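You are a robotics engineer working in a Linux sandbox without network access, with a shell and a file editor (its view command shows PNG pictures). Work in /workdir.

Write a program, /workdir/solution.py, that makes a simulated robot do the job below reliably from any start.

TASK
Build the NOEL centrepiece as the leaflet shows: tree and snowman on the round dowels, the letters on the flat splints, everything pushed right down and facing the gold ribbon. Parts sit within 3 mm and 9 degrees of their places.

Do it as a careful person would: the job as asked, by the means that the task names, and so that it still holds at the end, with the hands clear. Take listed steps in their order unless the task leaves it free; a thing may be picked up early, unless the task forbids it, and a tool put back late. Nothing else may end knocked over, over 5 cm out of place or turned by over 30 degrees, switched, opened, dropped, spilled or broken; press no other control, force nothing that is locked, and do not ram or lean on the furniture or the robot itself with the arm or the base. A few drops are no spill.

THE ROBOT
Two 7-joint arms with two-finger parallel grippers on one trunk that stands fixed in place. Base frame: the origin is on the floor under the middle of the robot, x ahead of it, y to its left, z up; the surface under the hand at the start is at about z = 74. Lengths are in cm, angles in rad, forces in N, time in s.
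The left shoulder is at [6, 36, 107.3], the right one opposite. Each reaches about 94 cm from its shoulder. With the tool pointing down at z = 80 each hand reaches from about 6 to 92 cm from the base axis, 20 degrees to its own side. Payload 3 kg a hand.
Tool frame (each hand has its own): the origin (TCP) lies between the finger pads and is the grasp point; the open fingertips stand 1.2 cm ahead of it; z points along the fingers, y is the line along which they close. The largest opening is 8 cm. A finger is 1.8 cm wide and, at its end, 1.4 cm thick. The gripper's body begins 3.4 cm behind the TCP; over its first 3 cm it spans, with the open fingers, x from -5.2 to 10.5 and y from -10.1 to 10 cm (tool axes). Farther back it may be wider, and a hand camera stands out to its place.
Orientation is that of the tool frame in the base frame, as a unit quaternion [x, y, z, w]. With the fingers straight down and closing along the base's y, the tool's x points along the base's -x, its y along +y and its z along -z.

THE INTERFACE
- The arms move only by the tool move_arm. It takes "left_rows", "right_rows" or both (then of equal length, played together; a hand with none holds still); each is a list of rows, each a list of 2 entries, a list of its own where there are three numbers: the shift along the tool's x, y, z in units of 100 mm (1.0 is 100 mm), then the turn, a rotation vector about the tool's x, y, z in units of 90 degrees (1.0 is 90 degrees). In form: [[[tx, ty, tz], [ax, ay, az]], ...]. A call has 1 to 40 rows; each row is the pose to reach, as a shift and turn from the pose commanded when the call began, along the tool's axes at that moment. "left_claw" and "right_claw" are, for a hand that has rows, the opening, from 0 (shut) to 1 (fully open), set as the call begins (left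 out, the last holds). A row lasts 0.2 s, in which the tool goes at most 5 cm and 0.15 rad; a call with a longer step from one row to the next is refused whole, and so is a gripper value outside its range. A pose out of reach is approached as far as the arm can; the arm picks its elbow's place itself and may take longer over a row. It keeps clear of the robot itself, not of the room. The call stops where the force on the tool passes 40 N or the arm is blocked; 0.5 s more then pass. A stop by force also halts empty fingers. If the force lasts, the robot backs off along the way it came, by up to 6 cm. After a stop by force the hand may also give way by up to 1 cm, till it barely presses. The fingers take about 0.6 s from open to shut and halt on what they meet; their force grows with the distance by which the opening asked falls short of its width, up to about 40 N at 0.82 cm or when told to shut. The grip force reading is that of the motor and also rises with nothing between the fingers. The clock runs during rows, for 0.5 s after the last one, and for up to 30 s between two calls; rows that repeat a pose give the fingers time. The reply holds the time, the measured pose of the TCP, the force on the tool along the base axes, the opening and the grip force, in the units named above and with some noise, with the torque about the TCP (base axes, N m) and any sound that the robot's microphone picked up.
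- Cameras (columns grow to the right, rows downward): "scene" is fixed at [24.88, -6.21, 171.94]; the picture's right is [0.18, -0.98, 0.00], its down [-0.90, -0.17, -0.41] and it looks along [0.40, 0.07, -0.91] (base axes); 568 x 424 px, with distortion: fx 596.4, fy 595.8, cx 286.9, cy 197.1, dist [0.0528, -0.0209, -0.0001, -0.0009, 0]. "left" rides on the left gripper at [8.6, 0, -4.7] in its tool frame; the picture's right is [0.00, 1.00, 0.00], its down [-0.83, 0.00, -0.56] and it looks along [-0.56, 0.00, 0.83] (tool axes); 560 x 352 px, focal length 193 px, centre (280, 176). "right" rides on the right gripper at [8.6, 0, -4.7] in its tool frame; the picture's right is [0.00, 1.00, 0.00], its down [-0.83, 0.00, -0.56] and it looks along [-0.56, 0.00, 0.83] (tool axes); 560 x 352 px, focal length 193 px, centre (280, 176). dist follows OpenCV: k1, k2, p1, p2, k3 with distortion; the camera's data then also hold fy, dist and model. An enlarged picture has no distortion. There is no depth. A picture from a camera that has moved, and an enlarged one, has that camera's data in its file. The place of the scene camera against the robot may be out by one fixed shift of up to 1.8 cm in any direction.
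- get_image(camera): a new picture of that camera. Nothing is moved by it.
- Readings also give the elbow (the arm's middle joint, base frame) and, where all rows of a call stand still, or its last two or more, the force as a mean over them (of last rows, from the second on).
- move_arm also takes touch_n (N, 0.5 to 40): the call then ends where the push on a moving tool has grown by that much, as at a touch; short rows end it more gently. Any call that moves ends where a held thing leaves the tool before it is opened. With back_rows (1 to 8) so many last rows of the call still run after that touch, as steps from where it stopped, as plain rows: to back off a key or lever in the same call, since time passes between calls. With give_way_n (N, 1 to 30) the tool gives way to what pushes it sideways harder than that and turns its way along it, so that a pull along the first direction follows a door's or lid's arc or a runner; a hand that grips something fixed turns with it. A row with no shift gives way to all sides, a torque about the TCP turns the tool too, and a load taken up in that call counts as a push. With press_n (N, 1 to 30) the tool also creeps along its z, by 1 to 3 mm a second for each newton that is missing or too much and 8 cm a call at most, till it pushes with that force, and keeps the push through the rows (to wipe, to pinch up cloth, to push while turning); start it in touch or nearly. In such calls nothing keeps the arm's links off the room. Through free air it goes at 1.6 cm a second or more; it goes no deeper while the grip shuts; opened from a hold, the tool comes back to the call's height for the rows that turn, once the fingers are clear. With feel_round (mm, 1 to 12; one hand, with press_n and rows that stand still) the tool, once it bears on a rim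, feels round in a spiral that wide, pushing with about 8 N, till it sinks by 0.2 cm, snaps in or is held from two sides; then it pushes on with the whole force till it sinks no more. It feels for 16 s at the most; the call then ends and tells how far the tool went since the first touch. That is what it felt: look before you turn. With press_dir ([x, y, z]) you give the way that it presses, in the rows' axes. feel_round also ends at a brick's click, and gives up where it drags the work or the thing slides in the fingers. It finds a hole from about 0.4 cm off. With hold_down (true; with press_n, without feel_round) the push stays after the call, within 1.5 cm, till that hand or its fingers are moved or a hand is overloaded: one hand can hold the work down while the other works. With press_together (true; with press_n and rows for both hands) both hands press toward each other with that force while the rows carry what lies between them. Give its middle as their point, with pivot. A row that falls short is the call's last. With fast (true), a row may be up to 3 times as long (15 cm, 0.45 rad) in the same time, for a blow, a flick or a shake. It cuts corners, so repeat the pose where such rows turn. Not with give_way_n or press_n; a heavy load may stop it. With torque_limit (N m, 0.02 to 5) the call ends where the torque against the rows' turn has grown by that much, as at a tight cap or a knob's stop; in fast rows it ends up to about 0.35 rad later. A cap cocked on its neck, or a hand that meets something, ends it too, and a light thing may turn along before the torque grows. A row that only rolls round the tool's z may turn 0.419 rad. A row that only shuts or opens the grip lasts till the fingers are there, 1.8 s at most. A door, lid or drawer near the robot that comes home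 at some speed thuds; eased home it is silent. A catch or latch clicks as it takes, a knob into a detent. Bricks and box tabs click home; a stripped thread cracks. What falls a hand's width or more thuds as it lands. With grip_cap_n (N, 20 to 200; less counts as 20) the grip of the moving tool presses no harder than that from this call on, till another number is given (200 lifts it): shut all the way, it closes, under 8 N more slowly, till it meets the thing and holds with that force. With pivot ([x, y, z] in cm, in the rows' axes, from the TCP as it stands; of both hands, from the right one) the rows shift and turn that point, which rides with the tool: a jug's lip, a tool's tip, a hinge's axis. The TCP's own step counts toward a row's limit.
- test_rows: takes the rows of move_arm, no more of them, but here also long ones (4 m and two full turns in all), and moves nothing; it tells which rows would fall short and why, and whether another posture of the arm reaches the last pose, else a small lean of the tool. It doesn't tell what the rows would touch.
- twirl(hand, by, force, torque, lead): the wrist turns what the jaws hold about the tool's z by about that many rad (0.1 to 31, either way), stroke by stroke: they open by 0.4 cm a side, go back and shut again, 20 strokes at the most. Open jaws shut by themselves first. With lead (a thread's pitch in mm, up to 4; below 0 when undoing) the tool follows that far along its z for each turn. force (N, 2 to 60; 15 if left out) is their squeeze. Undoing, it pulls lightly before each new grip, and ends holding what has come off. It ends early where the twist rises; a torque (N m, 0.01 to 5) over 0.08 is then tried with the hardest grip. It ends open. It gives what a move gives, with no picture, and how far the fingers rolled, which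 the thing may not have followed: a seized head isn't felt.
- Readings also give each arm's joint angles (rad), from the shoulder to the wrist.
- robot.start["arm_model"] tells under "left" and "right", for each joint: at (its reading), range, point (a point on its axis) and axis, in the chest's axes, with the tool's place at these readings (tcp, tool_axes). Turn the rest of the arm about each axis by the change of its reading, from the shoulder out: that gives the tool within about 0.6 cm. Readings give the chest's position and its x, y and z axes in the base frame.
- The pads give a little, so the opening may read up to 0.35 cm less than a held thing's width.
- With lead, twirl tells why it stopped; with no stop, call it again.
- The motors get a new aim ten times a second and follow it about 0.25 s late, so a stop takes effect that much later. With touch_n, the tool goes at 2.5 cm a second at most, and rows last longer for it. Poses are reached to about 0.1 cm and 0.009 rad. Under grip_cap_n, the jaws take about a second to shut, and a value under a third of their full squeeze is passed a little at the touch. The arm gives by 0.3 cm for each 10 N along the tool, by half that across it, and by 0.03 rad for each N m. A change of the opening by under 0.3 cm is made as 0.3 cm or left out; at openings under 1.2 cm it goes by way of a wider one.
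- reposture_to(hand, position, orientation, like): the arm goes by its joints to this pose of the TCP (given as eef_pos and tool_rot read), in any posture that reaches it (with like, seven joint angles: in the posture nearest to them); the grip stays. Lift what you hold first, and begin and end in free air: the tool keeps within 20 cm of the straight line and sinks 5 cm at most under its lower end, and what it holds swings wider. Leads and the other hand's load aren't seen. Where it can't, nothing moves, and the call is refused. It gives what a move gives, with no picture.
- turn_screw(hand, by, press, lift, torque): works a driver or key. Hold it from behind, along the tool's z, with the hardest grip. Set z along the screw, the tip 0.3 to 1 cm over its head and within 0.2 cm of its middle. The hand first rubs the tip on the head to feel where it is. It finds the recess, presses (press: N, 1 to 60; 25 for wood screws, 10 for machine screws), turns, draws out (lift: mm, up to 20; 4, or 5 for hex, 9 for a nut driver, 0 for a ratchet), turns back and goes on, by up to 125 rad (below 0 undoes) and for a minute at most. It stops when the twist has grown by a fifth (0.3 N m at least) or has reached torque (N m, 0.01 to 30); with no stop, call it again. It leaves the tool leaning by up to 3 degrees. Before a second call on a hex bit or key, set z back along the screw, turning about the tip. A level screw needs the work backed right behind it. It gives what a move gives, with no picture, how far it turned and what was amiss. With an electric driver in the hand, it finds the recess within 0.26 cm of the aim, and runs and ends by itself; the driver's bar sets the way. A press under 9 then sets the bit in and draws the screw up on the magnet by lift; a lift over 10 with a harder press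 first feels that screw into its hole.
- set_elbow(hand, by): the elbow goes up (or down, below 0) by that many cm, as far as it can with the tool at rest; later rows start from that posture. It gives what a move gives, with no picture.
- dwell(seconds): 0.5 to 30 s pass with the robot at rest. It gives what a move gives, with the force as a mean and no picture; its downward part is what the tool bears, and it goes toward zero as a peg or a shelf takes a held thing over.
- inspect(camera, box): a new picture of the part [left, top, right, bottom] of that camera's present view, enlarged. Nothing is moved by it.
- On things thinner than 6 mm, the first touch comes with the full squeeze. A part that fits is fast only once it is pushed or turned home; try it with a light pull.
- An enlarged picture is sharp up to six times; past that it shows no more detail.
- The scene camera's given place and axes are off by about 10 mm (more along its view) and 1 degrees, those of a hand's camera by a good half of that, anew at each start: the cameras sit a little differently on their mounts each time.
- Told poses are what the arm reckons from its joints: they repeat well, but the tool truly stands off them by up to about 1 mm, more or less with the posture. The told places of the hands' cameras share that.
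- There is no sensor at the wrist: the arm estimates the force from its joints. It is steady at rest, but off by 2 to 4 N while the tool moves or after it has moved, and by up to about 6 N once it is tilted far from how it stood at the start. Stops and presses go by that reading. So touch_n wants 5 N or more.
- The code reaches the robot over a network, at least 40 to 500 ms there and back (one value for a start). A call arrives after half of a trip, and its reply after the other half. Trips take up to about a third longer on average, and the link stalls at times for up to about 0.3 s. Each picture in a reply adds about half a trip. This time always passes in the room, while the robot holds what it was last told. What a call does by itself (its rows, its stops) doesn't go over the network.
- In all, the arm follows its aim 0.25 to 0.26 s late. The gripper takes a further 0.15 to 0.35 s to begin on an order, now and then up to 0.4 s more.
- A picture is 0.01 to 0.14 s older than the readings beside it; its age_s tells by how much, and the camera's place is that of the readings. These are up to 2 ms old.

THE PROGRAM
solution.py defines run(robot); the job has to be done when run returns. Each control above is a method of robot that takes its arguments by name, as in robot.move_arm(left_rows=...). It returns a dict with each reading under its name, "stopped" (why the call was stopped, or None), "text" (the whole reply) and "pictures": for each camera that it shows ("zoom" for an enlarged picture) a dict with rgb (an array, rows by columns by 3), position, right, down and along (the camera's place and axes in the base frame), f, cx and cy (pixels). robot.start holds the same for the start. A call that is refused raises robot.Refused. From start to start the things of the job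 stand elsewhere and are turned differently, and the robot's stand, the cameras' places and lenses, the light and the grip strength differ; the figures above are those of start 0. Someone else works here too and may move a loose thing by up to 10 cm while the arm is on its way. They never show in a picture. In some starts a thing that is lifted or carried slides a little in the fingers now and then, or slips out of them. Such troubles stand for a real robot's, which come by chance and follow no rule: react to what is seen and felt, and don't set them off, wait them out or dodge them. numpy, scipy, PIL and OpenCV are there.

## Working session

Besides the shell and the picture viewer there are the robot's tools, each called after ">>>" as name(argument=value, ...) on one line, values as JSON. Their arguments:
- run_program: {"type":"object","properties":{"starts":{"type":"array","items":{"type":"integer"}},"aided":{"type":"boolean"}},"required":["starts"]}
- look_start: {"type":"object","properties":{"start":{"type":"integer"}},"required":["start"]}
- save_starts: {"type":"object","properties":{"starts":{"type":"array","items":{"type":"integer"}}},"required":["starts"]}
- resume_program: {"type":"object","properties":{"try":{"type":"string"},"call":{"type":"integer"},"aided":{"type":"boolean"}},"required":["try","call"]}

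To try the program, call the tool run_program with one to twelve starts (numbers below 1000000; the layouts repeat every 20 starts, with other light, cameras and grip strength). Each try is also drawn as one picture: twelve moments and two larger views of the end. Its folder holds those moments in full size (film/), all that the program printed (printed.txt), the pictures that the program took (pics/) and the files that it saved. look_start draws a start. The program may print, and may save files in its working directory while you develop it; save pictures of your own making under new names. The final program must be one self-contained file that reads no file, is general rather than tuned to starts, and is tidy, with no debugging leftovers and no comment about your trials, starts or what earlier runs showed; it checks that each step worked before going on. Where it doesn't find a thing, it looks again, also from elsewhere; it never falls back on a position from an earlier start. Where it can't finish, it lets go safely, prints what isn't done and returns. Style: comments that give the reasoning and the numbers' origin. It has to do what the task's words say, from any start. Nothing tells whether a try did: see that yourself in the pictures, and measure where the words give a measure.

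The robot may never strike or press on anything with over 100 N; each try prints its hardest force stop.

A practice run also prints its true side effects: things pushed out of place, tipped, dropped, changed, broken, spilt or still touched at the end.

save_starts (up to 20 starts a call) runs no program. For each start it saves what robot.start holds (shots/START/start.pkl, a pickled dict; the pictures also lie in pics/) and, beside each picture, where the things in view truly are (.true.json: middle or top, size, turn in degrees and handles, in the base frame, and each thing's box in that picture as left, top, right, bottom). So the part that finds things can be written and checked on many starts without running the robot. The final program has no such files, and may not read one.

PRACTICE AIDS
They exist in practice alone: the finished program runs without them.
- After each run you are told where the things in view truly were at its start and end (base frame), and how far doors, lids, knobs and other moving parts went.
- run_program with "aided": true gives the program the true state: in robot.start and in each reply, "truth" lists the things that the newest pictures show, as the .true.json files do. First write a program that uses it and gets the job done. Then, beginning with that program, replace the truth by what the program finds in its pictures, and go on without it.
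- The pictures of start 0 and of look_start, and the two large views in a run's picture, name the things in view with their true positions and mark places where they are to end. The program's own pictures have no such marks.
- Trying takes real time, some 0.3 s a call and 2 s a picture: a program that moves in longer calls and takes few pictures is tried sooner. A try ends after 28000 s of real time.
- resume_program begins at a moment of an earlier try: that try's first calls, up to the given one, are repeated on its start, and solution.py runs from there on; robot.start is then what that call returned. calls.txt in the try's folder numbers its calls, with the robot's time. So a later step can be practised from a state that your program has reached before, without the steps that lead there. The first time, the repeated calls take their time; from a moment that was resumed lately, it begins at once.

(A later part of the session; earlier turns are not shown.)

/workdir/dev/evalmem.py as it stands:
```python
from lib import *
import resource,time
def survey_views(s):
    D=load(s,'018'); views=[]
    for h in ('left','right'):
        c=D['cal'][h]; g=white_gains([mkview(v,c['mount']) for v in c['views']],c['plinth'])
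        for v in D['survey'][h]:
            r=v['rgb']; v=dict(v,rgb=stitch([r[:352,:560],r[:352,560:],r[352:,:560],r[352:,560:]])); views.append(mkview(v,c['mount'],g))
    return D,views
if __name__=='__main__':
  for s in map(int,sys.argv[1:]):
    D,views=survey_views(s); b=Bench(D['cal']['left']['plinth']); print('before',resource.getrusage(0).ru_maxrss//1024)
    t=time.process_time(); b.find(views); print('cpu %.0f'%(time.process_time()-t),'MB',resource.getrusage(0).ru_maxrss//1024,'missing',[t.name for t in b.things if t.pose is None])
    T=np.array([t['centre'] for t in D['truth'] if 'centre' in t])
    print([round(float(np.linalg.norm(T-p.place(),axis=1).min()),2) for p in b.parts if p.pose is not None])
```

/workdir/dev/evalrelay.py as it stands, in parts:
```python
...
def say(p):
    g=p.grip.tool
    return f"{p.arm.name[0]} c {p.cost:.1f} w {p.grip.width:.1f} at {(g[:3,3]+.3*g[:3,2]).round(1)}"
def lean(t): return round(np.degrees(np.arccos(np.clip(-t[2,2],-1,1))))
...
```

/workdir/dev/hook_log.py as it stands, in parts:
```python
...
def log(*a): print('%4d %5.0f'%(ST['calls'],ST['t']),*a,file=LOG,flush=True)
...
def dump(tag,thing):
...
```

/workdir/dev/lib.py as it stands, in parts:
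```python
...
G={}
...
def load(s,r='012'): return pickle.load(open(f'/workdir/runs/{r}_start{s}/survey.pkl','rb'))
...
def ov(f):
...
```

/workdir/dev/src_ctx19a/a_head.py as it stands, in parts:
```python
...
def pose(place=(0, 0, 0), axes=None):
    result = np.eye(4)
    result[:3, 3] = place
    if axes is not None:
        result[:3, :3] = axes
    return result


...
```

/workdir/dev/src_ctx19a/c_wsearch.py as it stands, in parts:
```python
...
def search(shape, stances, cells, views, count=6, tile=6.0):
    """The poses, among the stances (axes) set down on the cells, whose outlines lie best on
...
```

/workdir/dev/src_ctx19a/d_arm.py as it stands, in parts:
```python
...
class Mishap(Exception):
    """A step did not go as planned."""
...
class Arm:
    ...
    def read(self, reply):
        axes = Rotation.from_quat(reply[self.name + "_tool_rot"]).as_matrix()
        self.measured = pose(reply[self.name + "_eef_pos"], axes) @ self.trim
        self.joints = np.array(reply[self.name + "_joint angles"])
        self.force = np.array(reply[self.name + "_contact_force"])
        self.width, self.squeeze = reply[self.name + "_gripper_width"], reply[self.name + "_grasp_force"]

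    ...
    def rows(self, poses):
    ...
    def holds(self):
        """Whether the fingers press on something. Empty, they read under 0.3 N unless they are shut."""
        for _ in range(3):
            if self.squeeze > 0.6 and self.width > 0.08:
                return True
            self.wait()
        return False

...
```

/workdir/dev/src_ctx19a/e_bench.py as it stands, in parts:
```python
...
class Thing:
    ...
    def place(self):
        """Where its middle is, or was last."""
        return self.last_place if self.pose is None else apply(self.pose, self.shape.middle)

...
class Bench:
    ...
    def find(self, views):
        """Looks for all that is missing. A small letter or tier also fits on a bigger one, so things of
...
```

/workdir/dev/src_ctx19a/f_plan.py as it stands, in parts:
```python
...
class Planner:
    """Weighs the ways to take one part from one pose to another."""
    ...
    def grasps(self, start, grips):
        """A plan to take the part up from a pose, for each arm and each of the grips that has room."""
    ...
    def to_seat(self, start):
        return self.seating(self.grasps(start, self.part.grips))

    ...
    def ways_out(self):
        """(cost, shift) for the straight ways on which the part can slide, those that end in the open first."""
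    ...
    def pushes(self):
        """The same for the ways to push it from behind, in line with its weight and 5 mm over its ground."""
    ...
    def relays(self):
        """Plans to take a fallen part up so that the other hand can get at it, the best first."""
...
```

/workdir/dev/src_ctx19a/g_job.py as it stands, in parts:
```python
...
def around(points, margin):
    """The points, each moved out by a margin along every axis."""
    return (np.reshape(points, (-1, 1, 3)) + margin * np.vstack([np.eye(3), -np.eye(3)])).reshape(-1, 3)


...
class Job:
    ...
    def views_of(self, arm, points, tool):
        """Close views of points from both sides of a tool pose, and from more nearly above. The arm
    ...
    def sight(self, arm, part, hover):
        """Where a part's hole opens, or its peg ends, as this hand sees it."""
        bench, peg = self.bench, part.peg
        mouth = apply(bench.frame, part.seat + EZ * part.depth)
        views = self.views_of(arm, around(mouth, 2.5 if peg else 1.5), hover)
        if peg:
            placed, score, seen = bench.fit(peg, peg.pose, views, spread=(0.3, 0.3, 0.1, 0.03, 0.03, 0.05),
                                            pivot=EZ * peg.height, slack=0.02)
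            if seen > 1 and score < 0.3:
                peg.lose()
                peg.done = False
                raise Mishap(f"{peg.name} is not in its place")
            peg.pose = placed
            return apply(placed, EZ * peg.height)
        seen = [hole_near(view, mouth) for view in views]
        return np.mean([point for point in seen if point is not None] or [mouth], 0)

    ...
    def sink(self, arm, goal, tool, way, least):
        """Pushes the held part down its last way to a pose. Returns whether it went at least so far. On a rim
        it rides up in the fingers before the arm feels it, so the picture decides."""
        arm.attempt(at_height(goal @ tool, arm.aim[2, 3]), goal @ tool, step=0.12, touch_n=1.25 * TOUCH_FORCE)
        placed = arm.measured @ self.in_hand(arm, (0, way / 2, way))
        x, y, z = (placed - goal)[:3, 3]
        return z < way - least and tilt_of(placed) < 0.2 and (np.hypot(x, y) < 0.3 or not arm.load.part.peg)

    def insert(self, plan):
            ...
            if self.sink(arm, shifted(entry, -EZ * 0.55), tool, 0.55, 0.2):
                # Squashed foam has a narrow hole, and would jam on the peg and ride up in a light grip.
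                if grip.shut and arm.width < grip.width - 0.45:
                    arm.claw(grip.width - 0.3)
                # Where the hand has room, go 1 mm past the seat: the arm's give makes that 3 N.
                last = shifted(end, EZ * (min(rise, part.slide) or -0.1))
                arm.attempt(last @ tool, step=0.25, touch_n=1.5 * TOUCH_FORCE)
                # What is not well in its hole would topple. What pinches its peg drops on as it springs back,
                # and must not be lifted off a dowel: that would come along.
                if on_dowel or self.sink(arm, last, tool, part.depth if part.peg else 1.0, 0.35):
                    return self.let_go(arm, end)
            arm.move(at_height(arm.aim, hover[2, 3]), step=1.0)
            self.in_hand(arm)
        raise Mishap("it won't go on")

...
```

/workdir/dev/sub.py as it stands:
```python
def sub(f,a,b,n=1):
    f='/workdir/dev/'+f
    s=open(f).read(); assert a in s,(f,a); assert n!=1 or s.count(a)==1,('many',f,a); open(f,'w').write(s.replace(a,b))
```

```bash
cd /workdir; python3 - <<'E'
import re
for r in '065_start147 065_start148 065_start151 066_start155 066_start156'.split():
    L=open(f'runs/{r}/log.txt').read().split('\n')
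    for i,l in enumerate(L):
        if 'MISHAP step' in l and ('left the tool' in l or 'not in the hand' in l):
            j=max(k for k in range(i) if 'PICK' in L[k])
            print('==',r); print('\n'.join(x[:175] for x in L[j:i] if 'refit' not in x and 'MISHAP' not in x))
E
```

```text
== 065_start147
1262  1400 PICK the L right cost 1.40 w 1.6 open 3.0 at [0.  1.4 5.2] from [ 46.  -26.6  77.9] yaw 178 to [ 37.2 -14.   77.6] yaw -0 lean [ -0. -12.] rise 0.00 q [ 0.69  0.01 
1270  1414    STOP row 4 (right hand): the held thing left the tool [] [45.97, -28.05, 80.28] [0.8, 0.6, 2.0]
1278  1424    close 1.45 True 1.5 1.0
1279  1424    hand w 1.5 N 1.0 rel [0.02 0.08 0.03] [0. 0. 0.] [168] sc 0.76 seen 7 n 1 z 80.37 F [0.3 1.4 1.7]
1284  1431    hand w 1.43 N 0.1   n 0 z 83.27 F [0.3 0.7 0.3]
== 065_start147
1456  1632 PICK the E right cost 0.89 w 2.0 open 3.4 at [0.  0.  5.6] from [ 38.4 -40.8  77.8] yaw -21 to [37.2 -8.4 77.6] yaw 90 lean [-12.   0.] rise 0.00 q [ 0.47 -0.16  0.
1464  1642    STOP row 3 (right hand): the held thing left the tool [] [38.6, -40.9, 80.74] [1.7, 0.0, 2.6]
1472  1651    close 1.85 True 1.98 4.5
1473  1651    hand w 1.98 N 4.5 rel [-0.02  0.04  0.03] [ 0.1 -0.1  0.1] [193] sc 0.99 seen 27 n 1 z 80.78 F [ 1.7 -0.1  2.8]
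1476  1654    hand w 1.98 N 4.9 rel [-0.02  0.04  0.03] [ 0.1 -0.1  0.1] [194] sc 0.99 seen 27 n 1 z 83.79 F [ 0.7 -0.3  0.9]
1478  1658    STOP row 15 (right hand): the held thing left the tool [] [35.05, -18.74, 91.24] [2.4, -0.6, 2.0]
== 065_start148
1345  1475 PICK the E right cost 1.18 w 2.0 open 3.4 at [0.  0.  5.6] from [ 53.4 -28.3  77.9] yaw -1 to [47.2  1.6 77.6] yaw 90 lean [-12.  -0.] rise 0.00 q [ 1.28  0.24 -0.4
1353  1485    STOP row 2 (right hand): the held thing left the tool [] [53.45, -28.41, 80.83] [-0.1, 0.1, 2.4]
1361  1495    close 1.85 True 1.95 4.6
1362  1495    hand w 1.95 N 4.6 rel [-0.04  0.03  0.08] [ 0.2  0.  -0. ] [175] sc 0.95 seen 27 n 1 z 80.90 F [0.  0.5 2.5]
1365  1498    hand w 1.95 N 4.8 rel [-0.05  0.03  0.12] [0.2 0.2 0.1] [176] sc 0.95 seen 27 n 1 z 83.90 F [ 1.1 -0.6  0.3]
1367  1501    STOP row 13 (right hand): the held thing left the tool ['heard: thud'] [46.24, -7.33, 91.23] [-0.3, -2.2, 0.6]
== 065_start151
1053  1132 PICK the N right cost 1.95 w 2.0 open 3.4 at [0.  0.  5.6] from [ 53.7 -30.   78. ] yaw 180 to [42.1 10.6 77.6] yaw 90 lean [-24.  -0.] rise 0.00 q [ 0.92  0.25 -0.
1076  1165    close 1.85 True 1.99 5.9
1077  1165    hand w 1.99 N 5.9 rel [-0.02  0.01  0.1 ] [-0.2 -0.   0. ] [145] sc 0.99 seen 16 n 1 z 80.85 F [-2.2 -0.6 -0.1]
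1080  1168    hand w 1.99 N 5.4 rel [-0.02  0.01  0.1 ] [ 0. -0.  0.] [146] sc 0.99 seen 16 n 1 z 83.77 F [-2.3 -0.8 -0.8]
1082  1170    STOP row 8 (right hand): the held thing left the tool ['heard: thud'] [48.16, -18.59, 95.55] [-1.2, -1.1, -1.8]
== 066_start155
1050  1386 PICK the N right cost 2.14 w 2.0 open 3.4 at [0.  0.  5.6] from [ 49.8 -34.2  77.9] yaw 90 to [42.2  5.7 77.7] yaw 90 lean [-24.   0.] rise 0.00 q [ 0.29  0.15  0.4
1058  1402    STOP row 2 (right hand): the held thing left the tool [] [49.9, -32.29, 80.84] [0.1, 0.1, -1.4]
1066  1413    close 1.85 True 1.92 3.7
1067  1413    hand w 1.92 N 3.7 rel [-0.12 -0.    0.07] [-0.   0.2 -0. ] [142] sc 1.00 seen 14 n 1 z 80.86 F [ 0.   0.  -1.3]
1070  1417    hand w 1.92 N 3.9 rel [-0.12 -0.    0.07] [-0.   0.2 -0. ] [143] sc 0.98 seen 14 n 1 z 83.85 F [ 1.2 -1.1 -2.5]
1072  1420    STOP row 4 (right hand): the held thing left the tool ['heard: thud'] [49.29, -30.48, 92.18] [0.0, -2.8, -0.1]
== 066_start155
1126  1511 PICK the N right cost 0.66 w 5.1 open 6.5 at [-0.3 -1.8  1.5] from [ 52.6 -35.1  75.9] yaw 149 to [ 50.9 -31.9  75.9] yaw 149 lean [-0. -0.] rise 0.00 q [ 0.42  0.2
1134  1528    STOP row 4 (right hand): the held thing left the tool [] [51.18, -34.32, 76.56] [-0.7, -0.1, -1.0]
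1139  1535    close 4.25 True 4.25 1.9
1140  1535    hand w 4.25 N 1.9 rel [0.06 0.28 0.09] [ 0.  -0.2 -0.2] [148] sc 0.99 seen 39 n 1 z 76.60 F [-0.7  0.1 -1. ]
1143  1539    hand w 4.25 N 1.9 rel [0.06 0.28 0.08] [-0.  -0.2 -0.2] [149] sc 0.99 seen 39 n 1 z 79.61 F [ 1.  -0.9 -3.1]
1146  1545    hand w 4.25 N 1.7 rel [0.05 0.29 0.09] [ 0.1 -0.1 -0.1] [150] sc 0.97 seen 40 n 1 z 106.01 F [ 1.5  0.  -2.2]
1150  1554    hand w 4.25 N 1.6 rel [0.05 0.28 0.09] [-0.  -0.2 -0.1] [151] sc 0.99 seen 39 n 1 z 104.93 F [-1.1 -3.3 -2.8]
1151  1554 PRESENT the N left cost 1.81 w 2.0 open 3.2 at [0.  0.  5.6] from [ 52.5 -35.   75.9] yaw -90 to [42.2  5.7 77.7] yaw -90 lean [-58.   0.] rise 0.00 giver z [ 0.26 
1159  1570    close 1.50 True 1.62 8.5
1160  1571    STOP row 2 (left hand): the held thing left the tool [] [53.97, 0.12, 104.91] [-0.2, -3.1, -2.5]
1162  1573    withdraw right [(1.5, 3.5, array([1.4, 3.2, 3.1])), (5.75, 0.1, array([-0.2, -2.7, -2.5]))]
1168  1588    STOP  ['heard: thud'] [54.07, 26.01, 106.01] [1.0, -2.3, 1.8]
1171  1592    hand w 1.46 N 0.3   n 0 z 106.00 F [ 0.7 -2.4  2.3]
== 066_start155
1220  1663 PICK the N left cost 0.93 w 5.1 open 6.5 at [ 0.3 -1.8  1.5] from [54.7 19.1 77. ] yaw 22 to [52.7 16.4 75.7] yaw 22 lean [  9. -23.] rise 0.00 q [ 0.8   0.32 -0.4 
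1233  1683    close 4.25 True 4.25 1.9
1234  1683    hand w 4.25 N 1.9 rel [-0.05  0.29  0.08] [ 0.1 -0.3  0.4] [156] sc 0.87 seen 38 n 48 z 76.96 F [-2.3  0.   0.7]
1235  1686    STOP row 1 (left hand): the held thing left the tool [] [53.15, 18.49, 77.46] [-1.4, -0.8, -0.7]
1238  1689    hand w 4.25 N 1.8 rel [-0.06  0.29  0.08] [ 0.1 -0.3  0.3] [157] sc 0.88 seen 38 n 1 z 79.88 F [-1.5 -1.  -1.5]
1241  1695    untwist left [-0.41 -0.19  0.6   2.28  0.13  1.02  0.1 ]
1242  1695    hand w 4.25 N 2.1 rel [-0.07  0.29  0.09] [ 0.  -0.2  0.3] [158] sc 0.92 seen 38 n 1 z 105.94 F [0.8 1.2 0.9]
1246  1701    hand w 4.25 N 2.1 rel [-0.06  0.3   0.1 ] [ 0.1 -0.2  0.3] [159] sc 0.89 seen 38 n 1 z 104.95 F [0.8 0.3 1.3]
1247  1701 PRESENT the N right cost 1.11 w 2.0 open 3.2 at [0.  0.  5.6] from [54.7 19.2 77. ] yaw 90 to [42.2  5.7 77.7] yaw 90 lean [-36.   0.] rise 0.00 giver z [ 0.   -0.6
1255  1720    close 1.50 True 1.65 8.5
1256  1722    STOP row 1 (right hand): the held thing left the tool [] [54.16, 0.05, 105.02] [1.6, -0.1, 0.5]
1258  1724    withdraw left [(5.71, 0.0, array([ 1.1, -0.4,  0.7])), (1.5, 3.8, array([-3.6, -3.9, -2.8]))]
1267  1743    hand w 1.46 N 0.1   n 0 z 105.98 F [ 0.8 -0.1 -1.1]
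== 066_start156
1973  2535 PICK the E right cost 3.04 w 2.0 open 3.4 at [ 0.  -1.4  5.9] from [ 43.7 -36.7  78. ] yaw -157 to [47.1 -8.5 77.6] yaw 90 lean [-24.   0.] rise 0.00 q [ 0.33  0.05
1981  2552    STOP row 3 (right hand): the held thing left the tool [] [44.91, -36.27, 80.99] [0.8, -1.7, 0.8]
1989  2563    close 1.85 True 1.89 3.2
1990  2563    hand w 1.89 N 3.2 rel [0.06 0.02 0.02] [ 0.1  0.1 -0.1] [267] sc 0.98 seen 19 n 1 z 81.05 F [ 0.7 -2.1  0.7]
1993  2567    hand w 1.89 N 2.9 rel [0.05 0.02 0.1 ] [ 0.   0.7 -0.1] [268] sc 0.91 seen 19 n 1 z 84.08 F [-0.5 -2.1 -1.7]
1995  2570    STOP row 8 (right hand): the held thing left the tool [] [44.39, -28.57, 87.32] [1.5, -0.6, -1.2]
```

```bash
cd /workdir; python3 - <<'E'
import glob,re,collections
import numpy as np
S=collections.defaultdict(lambda:[0,0,0]); rows=[]
for f in sorted(glob.glob('runs/0[56][0-9]_start*/log.txt')):
    n=int(f[5:8])
    if n<52 or n in (53,55,56,59,61): continue
    L=open(f).read().split('\n')
    P=[i for i,l in enumerate(L) if 'PICK' in l]
    for a,b in zip(P,P[1:]+[len(L)]):
        m=re.search(r'PICK the (.*?) (left|right) cost \S+ w (\S+) open \S+ at \[(.*?)\] from \[(.*?)\] yaw (\S+) to \[(.*?)\] yaw (\S+) lean \[(.*?)\]',L[a])
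        name=m[1]; kind='splint' if 'splint' in name else 'dowel' if 'dowel' in name else 'tier' if 'tier' in name else name
        seg=[]
        for l in L[a:b]:
            if 'sink' in l or 'let go' in l or 'PRESENT' in l: break
            seg.append(l)
            if 'MISHAP step' in l: break
        c=max([i for i,l in enumerate(seg) if ' close ' in l],default=None)
        if c is None: continue
        H=[(float(l.split()[1]),np.array(re.search(r'rel \[(.*?)\]',l)[1].split(),float),float(re.search(r' N (\S+)',l)[1])) for l in seg[c:] if 'hand w' in l and 'rel' in l]
        if len(H)>4: H=H[:4]
        d=[np.linalg.norm((y[1]-x[1])[[0,2]]) for x,y in zip(H,H[1:])]
        drop=any('MISHAP step' in l and ('left the tool' in l or 'not in the hand' in l) for l in seg)
        k=(kind,m[3]) if kind in 'NOEL' else (kind,''); S[k][0]+=1; S[k][1]+=bool(d and max(d)>0.35); S[k][2]+=drop
        if kind in 'NOE' and m[3]=='2.0' and len(H)>1:
            rows.append((drop,max(d),H[1][2],float(m[4].split()[2]),float(m[4].split()[1]),np.linalg.norm(np.array(m[9].split(),float)),abs(float(m[6])-float(m[8])),f[5:17],kind))
for k in sorted(S): print(k,S[k])
R=np.array([r[:7] for r in rows],float)
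for nm,c,edges in (('N',2,(0,3,4,5,6,20)),('z',3,(5,5.7,6)),('lean',5,(-1,5,15,30,70)),('turn',6,(-1,45,100,150,400))):
    print(nm,[(lo,int(((R[:,c]>lo)&(R[:,c]<=hi)).sum()),int(R[(R[:,c]>lo)&(R[:,c]<=hi),0].sum())) for lo,hi in zip(edges,edges[1:])])
print([(r[7],r[8],round(r[1],2),r[2]) for r in rows if r[1]>0.35])
E
```

```text
('E', '2.0') [104, 6, 6]
('E', '4.5') [2, 0, 0]
('E', '6.2') [1, 0, 0]
('L', '1.6') [94, 2, 6]
('L', '2.0') [26, 1, 0]
('N', '2.0') [113, 1, 7]
('N', '5.1') [3, 0, 0]
('O', '2.0') [83, 1, 3]
('body', '') [83, 13, 3]
('dowel', '') [166, 3, 2]
('hat', '') [83, 1, 1]
('head', '') [98, 14, 3]
('splint', '') [314, 1, 1]
('star', '') [81, 0, 1]
('tier', '') [344, 1, 3]
N [(0, 70, 4), (3, 40, 2), (4, 76, 5), (5, 57, 2), (6, 55, 1)]
z [(5, 291, 13), (5.7, 3, 1)]
lean [(-1, 93, 3), (5, 120, 4), (15, 81, 7), (30, 4, 0)]
turn [(-1, 127, 6), (45, 97, 4), (100, 46, 3), (150, 28, 1)]
[('052_start86/', 'E', np.float64(0.43), 3.6), ('052_start87/', 'E', np.float64(0.44), 4.3), ('057_start99/', 'E', np.float64(0.44), 5.6), ('062_start127', 'N', np.float64(1.35), 5.1), ('063_start134', 'E', np.float64(0.61), 4.3), ('063_start135', 'E', np.float64(0.88), 1.9), ('064_start142', 'O', np.float64(0.61), 4.8), ('066_start155', 'E', np.float64(0.57), 4.0)]
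```

```bash
cd /workdir; python3 - <<'E'
import glob,re
for f in sorted(glob.glob('runs/0[456][0-9]_start*/log.txt')):
    n=int(f[5:8])
    if n<48: continue
    L=open(f).read().split('\n')
    for i,l in enumerate(L):
        m=re.search(r'PRESENT the ([NOEL]) (left|right) cost \S+ w (\S+) open \S+ at \[(.*?)\]',l)
        if not m: continue
        seg=[]
        for x in L[i+1:i+40]:
            if 'PICK' in x or 'PRESENT' in x: break
            seg.append(x)
        c=[re.search(r'close (.*)',x)[1] for x in seg if ' close ' in x][:1]
        h=[re.search(r'hand w (\S+ N \S+)( rel \[.*?\])?',x).group(0)[7:] for x in seg if 'hand w' in x][:3]
        end=[x[12:60] for x in seg if 'MISHAP step' in x or 'let go' in x][:1]
        print(f[5:17],m[1],m[3],m[4].split()[-2:],c,h[:1],h[-1:],'OK' if end and 'let go' in end[0] else end)
E
sed -n '/def meetings/,/^    def [a-z_]*(self/p' dev/src/f_plan.py
```

```text
049_start57/ O 2.0 ['0.8', '5.6'] ['1.85 True 1.86 0.1'] [] [] [' MISHAP step the other hand missed it']
049_start57/ O 2.0 ['0.8', '5.6'] ['1.85 True 1.92 4.2'] ['1.78 N 0.1'] ['1.78 N 0.1'] [' MISHAP step it is not in the hand']
050_start65/ O 2.0 ['0.', '5.6'] ['1.06 True 1.23 7.5'] ['1.2 N 7.2 rel [-0.08  0.04  0.  ]'] ['1.2 N 7.9 rel [-0.04  0.04 -0.01]'] OK
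050_start66/ N 2.0 ['0.', '5.6'] ['1.50 True 1.68 7.6'] ['1.57 N 2.6 rel [-0.    0.04  0.33]'] ['1.55 N 2.8 rel [-0.    0.03  0.46]'] OK
050_start66/ N 2.0 ['0.', '5.6'] ['1.01 True 1.2 7.8'] ['1.2 N 7.9 rel [ 0.1   0.04 -0.07]'] ['1.2 N 7.5 rel [ 0.1   0.05 -0.08]'] OK
050_start66/ E 2.0 ['0.', '5.6'] ['1.03 True 1.24 6.8'] ['1.24 N 6.7 rel [-0.1   0.04  0.23]'] ['1.24 N 6.9 rel [-0.08  0.04  0.22]'] OK
050_start67/ N 2.0 ['0.', '5.6'] ['1.50 True 1.55 2.4'] ['1.55 N 2.6 rel [-0.04  0.02  0.41]'] ['1.55 N 2.2 rel [0.   0.03 0.41]'] OK
050_start67/ L 1.6 ['1.4', '5.2'] ['0.86 True 1.0 5.6'] ['1.04 N 6.0 rel [-0.05  0.46  0.04]'] ['1.04 N 6.1 rel [-0.01  0.47  0.02]'] OK
050_start67/ O 2.0 ['0.8', '5.6'] ['1.50 True 1.74 13.3'] ['1.48 N 3.3 rel [0.12 0.02 0.48]'] ['1.48 N 3.3 rel [0.17 0.03 0.47]'] OK
050_start67/ E 2.0 ['1.4', '5.6'] ['1.01 True 1.15 8.8'] ['1.15 N 8.1 rel [-0.11  0.03  0.13]'] ['1.15 N 8.5 rel [-0.07  0.03  0.11]'] OK
050_start68/ L 1.6 ['1.4', '5.2'] ['0.87 True 0.98 6.7'] ['0.98 N 6.9 rel [-0.16  0.5   0.19]'] ['0.98 N 7.5 rel [-0.13  0.51  0.17]'] OK
052_start86/ E 2.0 ['0.', '5.6'] ['1.50 True 1.77 12.9'] ['1.51 N 2.5 rel [-0.6   0.02 -0.06]'] ['1.67 N 8.6 rel [-0.58  0.02 -0.  ]'] OK
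052_start86/ E 2.0 ['0.', '5.6'] ['1.14 True 1.29 6.0'] ['1.29 N 5.3 rel [0.01 0.03 0.12]'] ['1.29 N 5.5 rel [0.   0.03 0.12]'] OK
054_start94/ E 2.0 ['1.4', '5.6'] ['1.07 True 1.26 5.9'] ['1.26 N 6.2 rel [-0.06  0.06  0.24]'] ['1.26 N 6.5 rel [-0.04  0.07  0.41]'] OK
065_start147 E 2.0 ['1.4', '5.9'] ['1.05 True 1.2 7.2'] ['1.2 N 7.3 rel [-0.26  0.03  0.16]'] ['1.2 N 7.5 rel [-0.25  0.02  0.14]'] OK
065_start148 E 2.0 ['1.4', '5.6'] ['1.50 True 1.54 3.3'] ['1.53 N 2.7 rel [-0.02 -0.01  1.17]'] ['1.53 N 2.6 rel [ 0.28 -0.02  0.96]'] OK
065_start151 N 2.0 ['0.', '5.9'] ['1.50 True 1.68 7.4'] ['1.52 N 2.7 rel [-0.14  0.02  0.15]'] ['1.52 N 2.8 rel [-0.16  0.02  0.16]'] OK
066_start155 N 2.0 ['0.', '5.6'] ['1.50 True 1.62 8.5'] ['1.46 N 0.3'] ['1.46 N 0.3'] [' MISHAP step it is not in the hand']
066_start155 N 2.0 ['0.', '5.6'] ['1.50 True 1.65 8.5'] ['1.46 N 0.1'] ['1.46 N 0.1'] [' MISHAP step it is not in the hand']
066_start155 N 2.0 ['0.', '5.6'] ['1.05 True 1.22 6.7'] ['1.22 N 6.9 rel [ 0.03 -0.01  0.12]'] ['1.23 N 7.5 rel [ 0.36 -0.01  0.54]'] OK
066_start156 E 2.0 ['0.', '5.6'] ['1.50 True 1.67 13.2'] ['1.45 N 3.9 rel [-0.07 -0.01  0.12]'] ['1.43 N 3.5 rel [-0.05 -0.01  0.11]'] OK
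    def meetings(self, giver, grip, held, margin=0.0):
        """(cost, the giver's tool pose, the taker's plan) for the ways to meet, the easiest first.
        Each hand points towards the other, so that the arms don't cross."""
        found = []
        for plan in itertools.islice(self.takers(giver, grip, held, margin), 8):
            for lean, bearing, yaw in itertools.product(np.arange(0.3, 1.6, 0.21), (0, 0.4), ALL_ROUND):
                mine = tool_pose(MEETING, yaw, turn(EZ * bearing * giver.side) @ EX * -lean * giver.side)
                theirs = mine @ held @ plan.grip.tool
                if theirs[1, 2] * giver.side > 0.25 and theirs[0, 2] > -0.2:
                    strain = sum(arm.strain(tool @ pose(EZ * -back), 1.6, 0.9)
                                 for arm, tool in ((giver, mine), (plan.arm, theirs)) for back in (0, STAND_OFF))
                    found.append((plan.cost + 0.15 * strain, mine, plan))
        return sorted((entry for entry in found if entry[0] < np.inf), key=lambda entry: entry[0])

    def relays(self):
```

```bash
cd /workdir; cat dev/hook_drop.py; cat dev/sub.py; sed -n '/def takers/,/def meetings/p' dev/src/f_plan.py
```

```text
# ---- dev hook: lets go of parts on their way, once each, to practise the recovery
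DROPPED=set(); START=int(os.getcwd().split('start')[-1]); RNG=np.random.default_rng(START)
LINES={int(l.split(':')[0]):l.split(':')[1] for l in open('/workdir/dev/drop.txt') if ':' in l}
DROP=[int(k) for k in LINES[START].split() if k[0]!='+']; ALSO=[int(k) for k in LINES[START].split() if k[0]=='+']
_insert=Job.insert
def insert(self,plan):
    k=self.bench.parts.index(plan.part); arm=plan.arm
    if k in DROP and k not in DROPPED:
        DROPPED.add(k)
        way=self.over(arm,shifted(plan.goal@inverse(arm.load.pose),EZ*(plan.part.depth+4)))
        path=arm.between(arm.aim,way,2.0); n=max(int(len(path)*RNG.uniform(.2,.8)),1)
        arm.move(*path[:n])
        arm.play(path[n:n+3] or path[-1:],**{arm.name+'_claw':1.0}); arm.wait(); arm.wait()
        log('DROPPED at',arm.measured[:3,3])
        raise Mishap('test drop')
    return _insert(self,plan)
Job.insert=insert
def build(self):
    b=self.bench; failed=[]
    for k,part in enumerate(b.parts):
        if k not in DROP+ALSO or part.peg and any(f is part.peg or f.peg is part.peg for f in failed): continue
        t0=ST['t']
        while not part.done:
            part.steps+=1
            try:
                if part.steps>10 or not self.find_missing():
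                    failed.append(part); print('GAVE UP',part.name); log('GAVE UP',part.name)
                    b.things=[t for t in b.things if t.pose is not None]
                    break
                self.step(part)
            except Mishap as e: print(part.name,e); self.recover()
        if k in DROP: print('>>',part.name,part.done,'steps',part.steps,'time %.0f'%(ST['t']-t0))
    return False
Job.build=build
def sub(f,a,b,n=1):
    f='/workdir/dev/'+f
    s=open(f).read(); assert a in s,(f,a); assert n!=1 or s.count(a)==1,('many',f,a); open(f,'w').write(s.replace(a,b))
    def takers(self, giver, grip, held, margin):
        """Plans by which the other hand can take the part out of a grip and seat it, the best first."""
        part, taker = self.part, next(arm for arm in self.arms if arm is not giver)
        if taker not in self.seatings:
            plans = self.seating([Plan(g.cost, taker, part, g, g.width + 1.2, None, None, 0) for g in part.grips])
            self.seatings[taker] = by_cost({id(plan.grip): plan for plan in reversed(plans)}.values())
        fingers = KDTree(trail(finger_points(grip.shut or grip.width, grip.width + 2 * LET_GO), 1.5))
        body = KDTree(trail(HAND_SKIN, 3))
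        for plan in self.seatings[taker]:
            tool = held @ plan.grip.tool
            if tool[2, 2] < 0.2:  # the hands come from sides that are about a right angle apart, or more
                tips = apply(tool, trail(finger_points(plan.opening, plan.grip.shut or plan.grip.width), 1.5))
                # Each tool stands 1 mm off its reading, and 0.01 rad, which tells at the palms' ends.
                berths = ((fingers, tips, 0.25), (body, tips, 0.5), (fingers, apply(tool, HAND_SKIN), 0.5),
                          (body, apply(tool, trail(HAND_SKIN, 3)), 0.6))
                if not any(np.isfinite(tree.query(points, distance_upper_bound=berth + margin)[0]).any()
                           for tree, points, berth in berths):
                    if part.shape.distance(apply(plan.grip.tool, trail(hand_points(plan.opening), 1.5))).min() > 0.15:
                        yield plan

    def meetings(self, giver, grip, held, margin=0.0):
```

```bash
cd /workdir/dev; cat > e.py <<'E'
from sub import sub
sub('src/g_job.py','''        views = self.views_of(arm, around(mouth, 2.5 if peg else 1.5), hover)
        if peg:
''','''        views = self.views_of(arm, around(mouth, 2.5 if peg else 1.5), hover)
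        if not arm.holds():  # it may have fallen on its peg, and hide that
            raise Mishap("it is not in the hand")
        if peg:
''')
sub('src/g_job.py','''                # and must not be lifted off a dowel: that would come along.
                if on_dowel or self.sink(arm, last, tool, part.depth if part.peg else 1.0, 0.35):''','''                # and must not be lifted off again: the peg would come along.
                if on_dowel or self.sink(arm, last, tool, part.depth if part.peg else 1.0, 0.25):''')
E
python3 e.py; ./build.sh hook_log.py; cat evalstep.py; ls ../runs/066_start159/ov | tail -8
```

```text
from evalrelay import *
for f in sys.argv[1:]:
    d=ov(glob.glob(f)[0]); b=d['bench']; part=d['part']; part.pose=b.settled(part,d['X'])
    for p in b.parts: p.done=p is not part and p.pose is not None and b.threaded(p)
    P=Planner(b,arms,part); print(part.name,part.place(),part.pose[:3,:3].round(2).tolist())
    G=P.grasps(part.pose,part.spares); print('direct',len(P.to_seat(part.pose)),'spare grasps',len(G))
    for g in G[:10]:
        T=list(P.takers(g.arm,g.grip,inverse(g.grip.tool)))
        print('  ',say(g),'lean',lean(g.start@g.grip.tool),'takers',len(T),'of',len(P.seatings[[a for a in arms if a is not g.arm][0]]),'meet',len(P.meetings(g.arm,g.grip,inverse(g.grip.tool))))
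181_hand_E.pkl
182_hand_E.jpg
182_hand_E.pkl
183_peg_E_splint.jpg
183_peg_E_splint.pkl
184_find.pkl
185_find.pkl
186_find.pkl
```

```bash
cd /workdir/dev; head -20 evalrelay.py; cat evalfind.py | head -40; sed -n '/^def ov/,/^def [a-z]/p' lib.py; cat src/f_plan.py
```

```text
from lib import *
import time,os
from evalmem import survey_views
class R:
    start={n+k:v for n in('left','right') for k,v in (('_tool_rot',[0,1,0,0]),('_eef_pos',[50,0,100]),('_contact_force',[0,0,0]),('_gripper_width',8),('_grasp_force',0),('_joint angles',[0]*7))}
arms=[]; arms+=[Arm(R,'left',arms),Arm(R,'right',arms)]
def bench_of(s):
    f=f'/tmp/bench_{s}.pkl'
    if not os.path.exists(f):
        D,views=survey_views(s); b=Bench(D['cal']['left']['plinth']); b.find(views)
        print('missing',[t.name for t in b.things if t.pose is None])
        pickle.dump((b.frame,[t.pose for t in b.things]),open(f,'wb'))
    fr,ps=pickle.load(open(f,'rb')); b=Bench(fr)
    for t,p in zip(b.things,ps): t.pose=p
    return b
def say(p):
    g=p.grip.tool
    return f"{p.arm.name[0]} c {p.cost:.1f} w {p.grip.width:.1f} at {(g[:3,3]+.3*g[:3,2]).round(1)}"
def lean(t): return round(np.degrees(np.arccos(np.clip(-t[2,2],-1,1))))
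if __name__=='__main__':
# re-runs find on saved find pkls
from lib import *
import time
for f in sys.argv[1:]:
    d=ov(f); b=d['bench']
    old={t.name:t.pose for t in b.things}
    for n in d['missing']:
        t=d['T'][n]; t.last_place=t.place() if t.pose is not None else np.mean([v.tool[:3,3] for v in d['views']],0); t.pose=None
    known=[t for t in b.things if t.pose is not None]
    t0=time.process_time(); b.find(d['views'])
    print(f[-32:],'cpu %.0f'%(time.process_time()-t0),'lost',[t.name for t in known if t.pose is None or gap(t.pose,old[t.name])[0]>.2])
    for n in d['missing']:
        t=d['T'][n]
        if t.pose is None: print('   ',n,'NOT FOUND',old[n] is None)
        else: print('   ',n,t.place().round(1),'up',t.pose[:3,2].round(2),'score %.2f'%b.refined(t,t.pose,best_views(d['views'],t.place()))[1],'was',old[n] is not None and apply(old[n],t.shape.middle).round(1))
def ov(f):
    d=pickle.load(open(f,'rb')); b=Bench(d['frame']); T={t.name:t for t in b.things}
    if 'others' in d:
        for n,p in d['others']: T[n].pose=p
        d['part']=T[d['thing']]
    else:
        for t,p in zip(b.things,d['poses']): t.pose=p
        for t,p in zip(b.parts,d['done']): t.done=p
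    d['views']=[view_of(v) for v in d['views']]; d['bench']=b; d['T']=T
    return d
def draw(shape,placed,view,others=(),warp=np.eye(4),img=None):
# ---------------------------------------------------------------- choosing a grip

# Start and goal are the part's poses. The hand opens to `opening`, and lets go `rise` over the goal.
# A plan whose goal is its start only takes the part up, to pass it to the other hand.
Plan = namedtuple("Plan", "cost arm part grip opening start goal rise")
TOUCH, GAP = 0.25, 0.18  # the hand keeps at least this far from things: sideways, and over them
LET_GO = 0.3  # how far each finger opens past a part to let it go
STAND_OFF = 18  # a hand that has drawn back so far is clear of the other one, however that is turned
MEETING = (54, 0, 105)  # between the shoulders, and half a palm's length over the finished tree


def crowding(relief, points):
    """A cost for coming close to things."""
    return sum(cost for berth, cost in ((0.5, 1.0), (0.75, 0.4), (1.25, 0.2)) if relief.rise(points, berth) > 0)


def trail(points, step):
    """Points of a hand, with where they are as it comes or leaves along its fingers."""
    return np.vstack([points - EZ * step * k for k in range(3)])


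def by_cost(plans):
    return sorted((plan for plan in plans if plan.cost < np.inf), key=lambda plan: plan.cost)


class Planner:
    """Weighs the ways to take one part from one pose to another."""

    def __init__(self, bench, arms, part, *without):
        self.bench, self.arms, self.part = bench, arms, part
        self.around = bench.relief(part, *without)
        self.hands, self.releases, self.seatings = {}, {}, {}

    def hand(self, tool, *openings):
        if openings not in self.hands:
            self.hands[openings] = hand_points(*openings)
        return apply(tool, self.hands[openings])

    def has_room(self, tool, grip, opening, itself, margin=1.0):
        """Whether the hand can get round the part and close, with a share of its usual margins."""
        points, closed = self.hand(tool, opening), self.hand(tool, grip.width)
        return max(self.around.rise(points, margin * TOUCH), self.around.rise(closed, 0),
                   itself.rise(points, 0)) < -margin * GAP

    def grasps(self, start, grips):
        """A plan to take the part up from a pose, for each arm and each of the grips that has room."""
        itself, found = Relief([(self.part.shape, start)], 0), []
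        for grip in grips:
            tool, options = start @ grip.tool, []
            for room, cost in ((0.7, 0), (0.4, 0.5)) if -tool[2, 2] > np.cos(STEEPEST) else ():
                opening = min(grip.width + 2 * room, FULL_OPENING)
                if self.has_room(tool, grip, opening, itself):
                    options.append((grip.cost + cost + crowding(self.around, self.hand(tool, opening)), opening))
            if options:
                cost, opening = min(options)
                found += [Plan(cost + arm.strain(tool), arm, self.part, grip, opening, start, start, 0)
                          for arm in self.arms]
        return by_cost(found)

    def release(self, arm, tool, grip, slide):
        """The cost of letting go with the tool at a pose, and how far it has to stay above that."""
        key = (np.round(tool, 2) + 0.0).tobytes(), grip.width, slide
        if key not in self.releases:
            points = self.hand(tool, grip.width + 2 * LET_GO)
            rise = max(self.around.rise(points, TOUCH) + GAP, self.around.rise(self.hand(tool, grip.width), 0) + GAP, 0)
            cost = 0.1 * rise + crowding(self.around, points + EZ * (rise + GAP)) if rise <= slide else np.inf
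            self.releases[key] = {other: (cost + other.strain(shifted(tool, EZ * rise)), rise) for other in self.arms}
        return self.releases[key][arm]

    def plans(self, grasps, goals, slide=0.0):
        """The ways from any of the grasps to any of the goals, the best first."""
        found = []
        for plan, goal in itertools.product(grasps, goals):
            if -(goal @ plan.grip.tool)[2, 2] > np.cos(STEEPEST):
                cost, rise = self.release(plan.arm, goal @ plan.grip.tool, plan.grip, slide)
                found.append(plan._replace(cost=plan.cost + cost, goal=goal, rise=rise))
        return by_cost(found)

    def seating(self, grasps):
        return self.plans(grasps, self.part.turns(self.bench.seat(self.part)), self.part.slide)

    def to_seat(self, start):
        return self.seating(self.grasps(start, self.part.grips))

    def strokes(self):
        """Lists of plans that turn the part on its peg towards its seat, with room all the way round:
        first those that get there, then those that get less and less far."""
        part = self.part
        seat = min(part.turns(self.bench.seat(part)), key=lambda p: gap(p, part.pose)[1])
        off, slide = wrap(yaw_of(part.pose) - yaw_of(seat)), min(part.slide, (part.pose - seat)[2, 3] + 0.4)
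        stages = [self.grasps(part.pose, part.grips)]
        for left in np.linspace(off, 0, int(abs(off) / 0.2) + 2)[1:]:
            stages.append(self.plans(stages[-1], [seat @ pose(axes=turn(EZ * left))], max(slide, 0)))
        return stages[:0:-1]

    def free_spots(self, count=4):
        """Points on the board with the most room round them, near ones first, 5 cm apart or more."""
        bench = self.bench
        cells = apply(bench.frame, np.mgrid[-8:15:1.0, -34:35:1.0, BOARD_TOP:0:9].reshape(3, -1).T)
        vacant = np.uint8(self.around.grown[0] < cells[0, 2] + 0.1)
        room = cv2.distanceTransform(vacant, cv2.DIST_L2, 5)[tuple(self.around.cells(cells).T)] * Relief.CELL
        merit = np.minimum(room, 7) - 0.1 * np.linalg.norm(cells - self.part.place(), axis=1)
        spots = []
        for k in np.argsort(-merit):
            if room[k] > 4 and len(spots) < count and all(np.linalg.norm(cells[k] - spot) >= 5 for spot in spots):
                spots.append(cells[k])
        return spots

    def stood_on(self, spot):
        """The part standing on a spot, in eight turns."""
        return [self.part.shape.set_on(spot, axes) for axes in turns_about_z(np.eye(3), 8)]

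    def tipping(self, down):
        """How far a ball with this direction down has yet to be tipped. A level nose
        is where a pad would have to be for that, which takes an extra step."""
        level_nose = self.part.shape is HEAD and abs(down[0]) < 0.4 * abs(down[1])
        return np.arccos(np.clip(-down[2], -1, 1)) + 0.9 * level_nose

    def tips(self, start, gain, spots):
        """Plans that lay a ball on its foot or on a facet, nearer upright by the gain at least, the best first."""
        part, found = self.part, []
        # Pointing down by over 35 degrees, the nose would prop it up.
        downs = [down for down in (-EZ, *FACETS) if self.tipping(down) < self.tipping(-start[2, :3]) - gain
                 and not (part.shape is HEAD and down[0] < -0.6)]
        for grasp in self.grasps(start, [grip for grip in part.spares if abs(start[2] @ grip.tool[:, 1]) < 0.3]):
            for down in (down for down in downs if abs(down @ grasp.grip.tool[:3, 1]) < 0.15):
                # A facet lies 1 mm inside the sphere.
                goals = [shifted(part.shape.set_on(spot, axes), EZ * -0.1 * (down[2] > -1))
                         for spot in spots for axes in turns_about_z(turn(swing(down, -EZ)), 8)]
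                found += [plan._replace(cost=plan.cost + 8 * self.tipping(down)) for plan in self.plans([grasp], goals)]
        return by_cost(found)

    def rolls(self):
        """Plans that lay a fallen ball in the open so that it can be tipped further there: the hand manages
        about 70 degrees at a time. Only to get it into the open in the first place may it lose by that."""
        spots, leads_on = self.free_spots(), {}
        for plan in self.tips(self.part.pose, -0.2 if self.part.moved else -np.inf, spots):
            key = plan.goal.tobytes()
            if key not in leads_on:
                leads_on[key] = tilt_of(plan.goal) < 0.1 or bool(self.tips(plan.goal, 0.2, spots[:2]))
            if leads_on[key]:
                yield plan

    def rescues(self):
        """Plans for the first step with a fallen part that can't be stood up at once."""
        return self.rolls() if self.part.ball and self.part.fallen() else self.relays()

    # ------------------------------------------------------------ where no grip has room

    def ways_out(self):
        """(cost, shift) for the straight ways on which the part can slide, those that end in the open first."""
        points, found = apply(self.part.pose, self.part.shape.skin), []
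        ground = points[:, 2].min()
        for way in (way for way in lathe([(1, 0)], 16) if all(way @ vain < 0.6 for vain in self.part.vain_ways())):
            for length in range(1, 7):
                moved = points + way * length
                # The table may end a few cm past the board.
                here, there = (self.bench.off_board(p.mean(0)) for p in (points, moved))
                if self.around.rise(moved, 0) > 0.3 or there > max(here, 2.5):
                    break
                tight = sum(self.around.heights(moved, berth).max() > ground + 0.4 for berth in (1, 2, 3))
                falls = self.around.heights(moved).min() < ground - 0.4
                found.append((tight + 1.5 * falls + 0.1 * abs(length - 3), way * length))
        return sorted(found, key=lambda entry: entry[0])

    def touches(self):
        """(cost, arm, tool pose) for the ways to set the shut fingertips on the part, over its weight if they can."""
        itself, found = Relief([(self.part.shape, self.part.pose)], 0), []
        weight = apply(self.part.pose, self.part.shape.skin.mean(0))
        sole = np.mgrid[-0.6:0.7:0.2, -1.2:1.3:0.2, 1.2:2].reshape(3, -1).T  # the fingers' ends, less a rim of 3 mm
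        shifts = np.mgrid[-1.2:1.3:0.6, -1.2:1.3:0.6, :1].reshape(3, -1).T
        for shift, yaw, lean in itertools.product(shifts, ALL_ROUND[::2], (0 * EX, *lathe([(0.3, 0)], 4))):
            tool = tool_pose(weight + shift, yaw, lean)
            tool = shifted(tool, EZ * itself.rise(self.hand(tool, 0), 0))
            points = apply(tool, sole)
            bearing = points[points[:, 2] - itself.heights(points) < 0.15]
            if len(bearing) and self.around.rise(self.hand(tool, 0), TOUCH) < 0:
                cost = (np.linalg.norm((bearing.mean(0) - weight)[:2]) + 2 / len(bearing)
                        + crowding(self.around, self.hand(tool, 0) + EZ * GAP))
                found += [(cost + arm.strain(tool), arm, tool) for arm in self.arms]
        return sorted((entry for entry in found if entry[0] < np.inf), key=lambda entry: entry[0])

    def sweeps(self, tool, shift):
        """Whether the shut hand has room all along a shift."""
        return all(self.around.rise(self.hand(tool, 0) + share * shift, TOUCH) < 0 for share in np.linspace(0, 1, 5))

    def drags(self):
        """(arm, tool pose, shift) for the ways to drag the part under the fingertips, the best first."""
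        pairs = itertools.product(self.ways_out(), self.touches()[:40])
        for (_, shift), (_, arm, tool) in sorted(pairs, key=lambda pair: pair[0][0] + pair[1][0]):
            if self.sweeps(tool, shift):
                yield arm, tool, shift

    def pushes(self):
        """The same for the ways to push it from behind, in line with its weight and 5 mm over its ground."""
        itself, points = Relief([(self.part.shape, self.part.pose)], 0), apply(self.part.pose, self.part.shape.skin)
        tools = [tool_pose(points.mean(0), yaw, lean)
                 for lean in (0 * EX, *lathe([(0.4, 0)], 4)) for yaw in ALL_ROUND[::3]]
        tools = [shifted(tool, EZ * (points[:, 2].min() + 0.5 - self.hand(tool, 0)[:, 2].min())) for tool in tools]
        for (_, shift), tool in itertools.product(self.ways_out(), tools):
            starts = (shifted(tool, -back * unit(shift)) for back in np.arange(2, 7, 0.25))
            start = next((start for start in starts if itself.rise(self.hand(start, 0), TOUCH) < 0), None)
            if start is not None and self.sweeps(start, shift + 2 * TOUCH * unit(shift)):
                yield min(self.arms, key=lambda arm: arm.strain(start)), start, shift + 2 * TOUCH * unit(shift)

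    # ------------------------------------------------------------ from hand to hand

    def takers(self, giver, grip, held, margin):
        """Plans by which the other hand can take the part out of a grip and seat it, the best first."""
        part, taker = self.part, next(arm for arm in self.arms if arm is not giver)
        if taker not in self.seatings:
            plans = self.seating([Plan(g.cost, taker, part, g, g.width + 1.2, None, None, 0) for g in part.grips])
            self.seatings[taker] = by_cost({id(plan.grip): plan for plan in reversed(plans)}.values())
        fingers = KDTree(trail(finger_points(grip.shut or grip.width, grip.width + 2 * LET_GO), 1.5))
        body = KDTree(trail(HAND_SKIN, 3))
        for plan in self.seatings[taker]:
            tool = held @ plan.grip.tool
            if tool[2, 2] < 0.2:  # the hands come from sides that are about a right angle apart, or more
                tips = apply(tool, trail(finger_points(plan.opening, plan.grip.shut or plan.grip.width), 1.5))
                # Each tool stands 1 mm off its reading, and 0.01 rad, which tells at the palms' ends.
                berths = ((fingers, tips, 0.25), (body, tips, 0.5), (fingers, apply(tool, HAND_SKIN), 0.5),
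                          (body, apply(tool, trail(HAND_SKIN, 3)), 0.6))
                if not any(np.isfinite(tree.query(points, distance_upper_bound=berth + margin)[0]).any()
                           for tree, points, berth in berths):
                    if part.shape.distance(apply(plan.grip.tool, trail(hand_points(plan.opening), 1.5))).min() > 0.15:
                        yield plan

    def meetings(self, giver, grip, held, margin=0.0):
        """(cost, the giver's tool pose, the taker's plan) for the ways to meet, the easiest first.
        Each hand points towards the other, so that the arms don't cross."""
        found = []
        for plan in itertools.islice(self.takers(giver, grip, held, margin), 8):
            for lean, bearing, yaw in itertools.product(np.arange(0.3, 1.6, 0.21), (0, 0.4), ALL_ROUND):
                mine = tool_pose(MEETING, yaw, turn(EZ * bearing * giver.side) @ EX * -lean * giver.side)
                theirs = mine @ held @ plan.grip.tool
                if theirs[1, 2] * giver.side > 0.25 and theirs[0, 2] > -0.2:
                    strain = sum(arm.strain(tool @ pose(EZ * -back), 1.6, 0.9)
                                 for arm, tool in ((giver, mine), (plan.arm, theirs)) for back in (0, STAND_OFF))
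                    found.append((plan.cost + 0.15 * strain, mine, plan))
        return sorted((entry for entry in found if entry[0] < np.inf), key=lambda entry: entry[0])

    def relays(self):
        """Plans to take a fallen part up so that the other hand can get at it, the best first."""
        part = self.part
        starts = [part.pose] if part.stances else [part.pose, part.end_for_end(part.pose)]
        plans = by_cost(plan for start in starts if part.fallen() for plan in self.grasps(start, part.spares))
        for margin, plan in itertools.product((0.3, 0), plans[:60]):  # the part may shift as the jaws close
            if self.meetings(plan.arm, plan.grip, inverse(plan.grip.tool), margin):
                yield plan
```

```bash
cd /workdir/dev; cat > t.py <<'E'
from evalrelay import *
d=ov('../runs/066_start159/ov/184_find.pkl'); b=d['bench']; T=d['T']
S=pickle.load(open('../runs/066_start159/state_17.pkl','rb'))
sp=T["the E's splint"]; sp.pose=S['poses'][b.things.index(sp)]; sp.done=True
E=T['the E']; old=E.pose; E.pose=None; E.last_place=np.array([40.5,-5,95.])
t0=time.process_time(); b.find(d['views']); print('cpu',time.process_time()-t0, None if E.pose is None else (E.place().round(2),E.pose[:3,:3].round(2)))
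if E.pose is None: E.pose=old
P=Planner(b,arms,E); G=P.grasps(E.pose,E.spares); print('direct',len(P.to_seat(E.pose)),'spare',len(G))
for g in G[:5]: print('  ',say(g),lean(g.start@g.grip.tool))
R_=list(itertools.islice(P.relays(),3)); print('relays',[say(g) for g in R_])
print('ways',[(round(c,1),s.round(1)) for c,s in P.ways_out()[:4]])
print('pushes',[(a.name,t[:3,3].round(1),s.round(1)) for a,t,s in itertools.islice(P.pushes(),3)])
pickle.dump(E.pose,open('/tmp/E.pkl','wb'))
E
python3 t.py
```

```text
cpu 137.44608499900002 (array([37.46, -2.71, 79.55]), array([[ 0.1 ,  0.19, -0.98],
       [ 0.47,  0.86,  0.22],
       [ 0.88, -0.48,  0.  ]]))
direct 0 spare 0
relays []
ways [(np.float64(3.2), array([ 0.9, -0.4,  0. ])), (np.float64(4.6), array([-2.,  0.,  0.])), (np.float64(4.7), array([-1.,  0.,  0.])), (np.float64(4.7), array([-0., -1.,  0.]))]
pushes [('right', array([32.7, -0.6, 79.6]), array([ 1.4, -0.6,  0. ])), ('right', array([32.2, -0.4, 79.9]), array([ 1.4, -0.6,  0. ])), ('right', array([32.4, -0.5, 79.8]), array([ 1.4, -0.6,  0. ]))]
```

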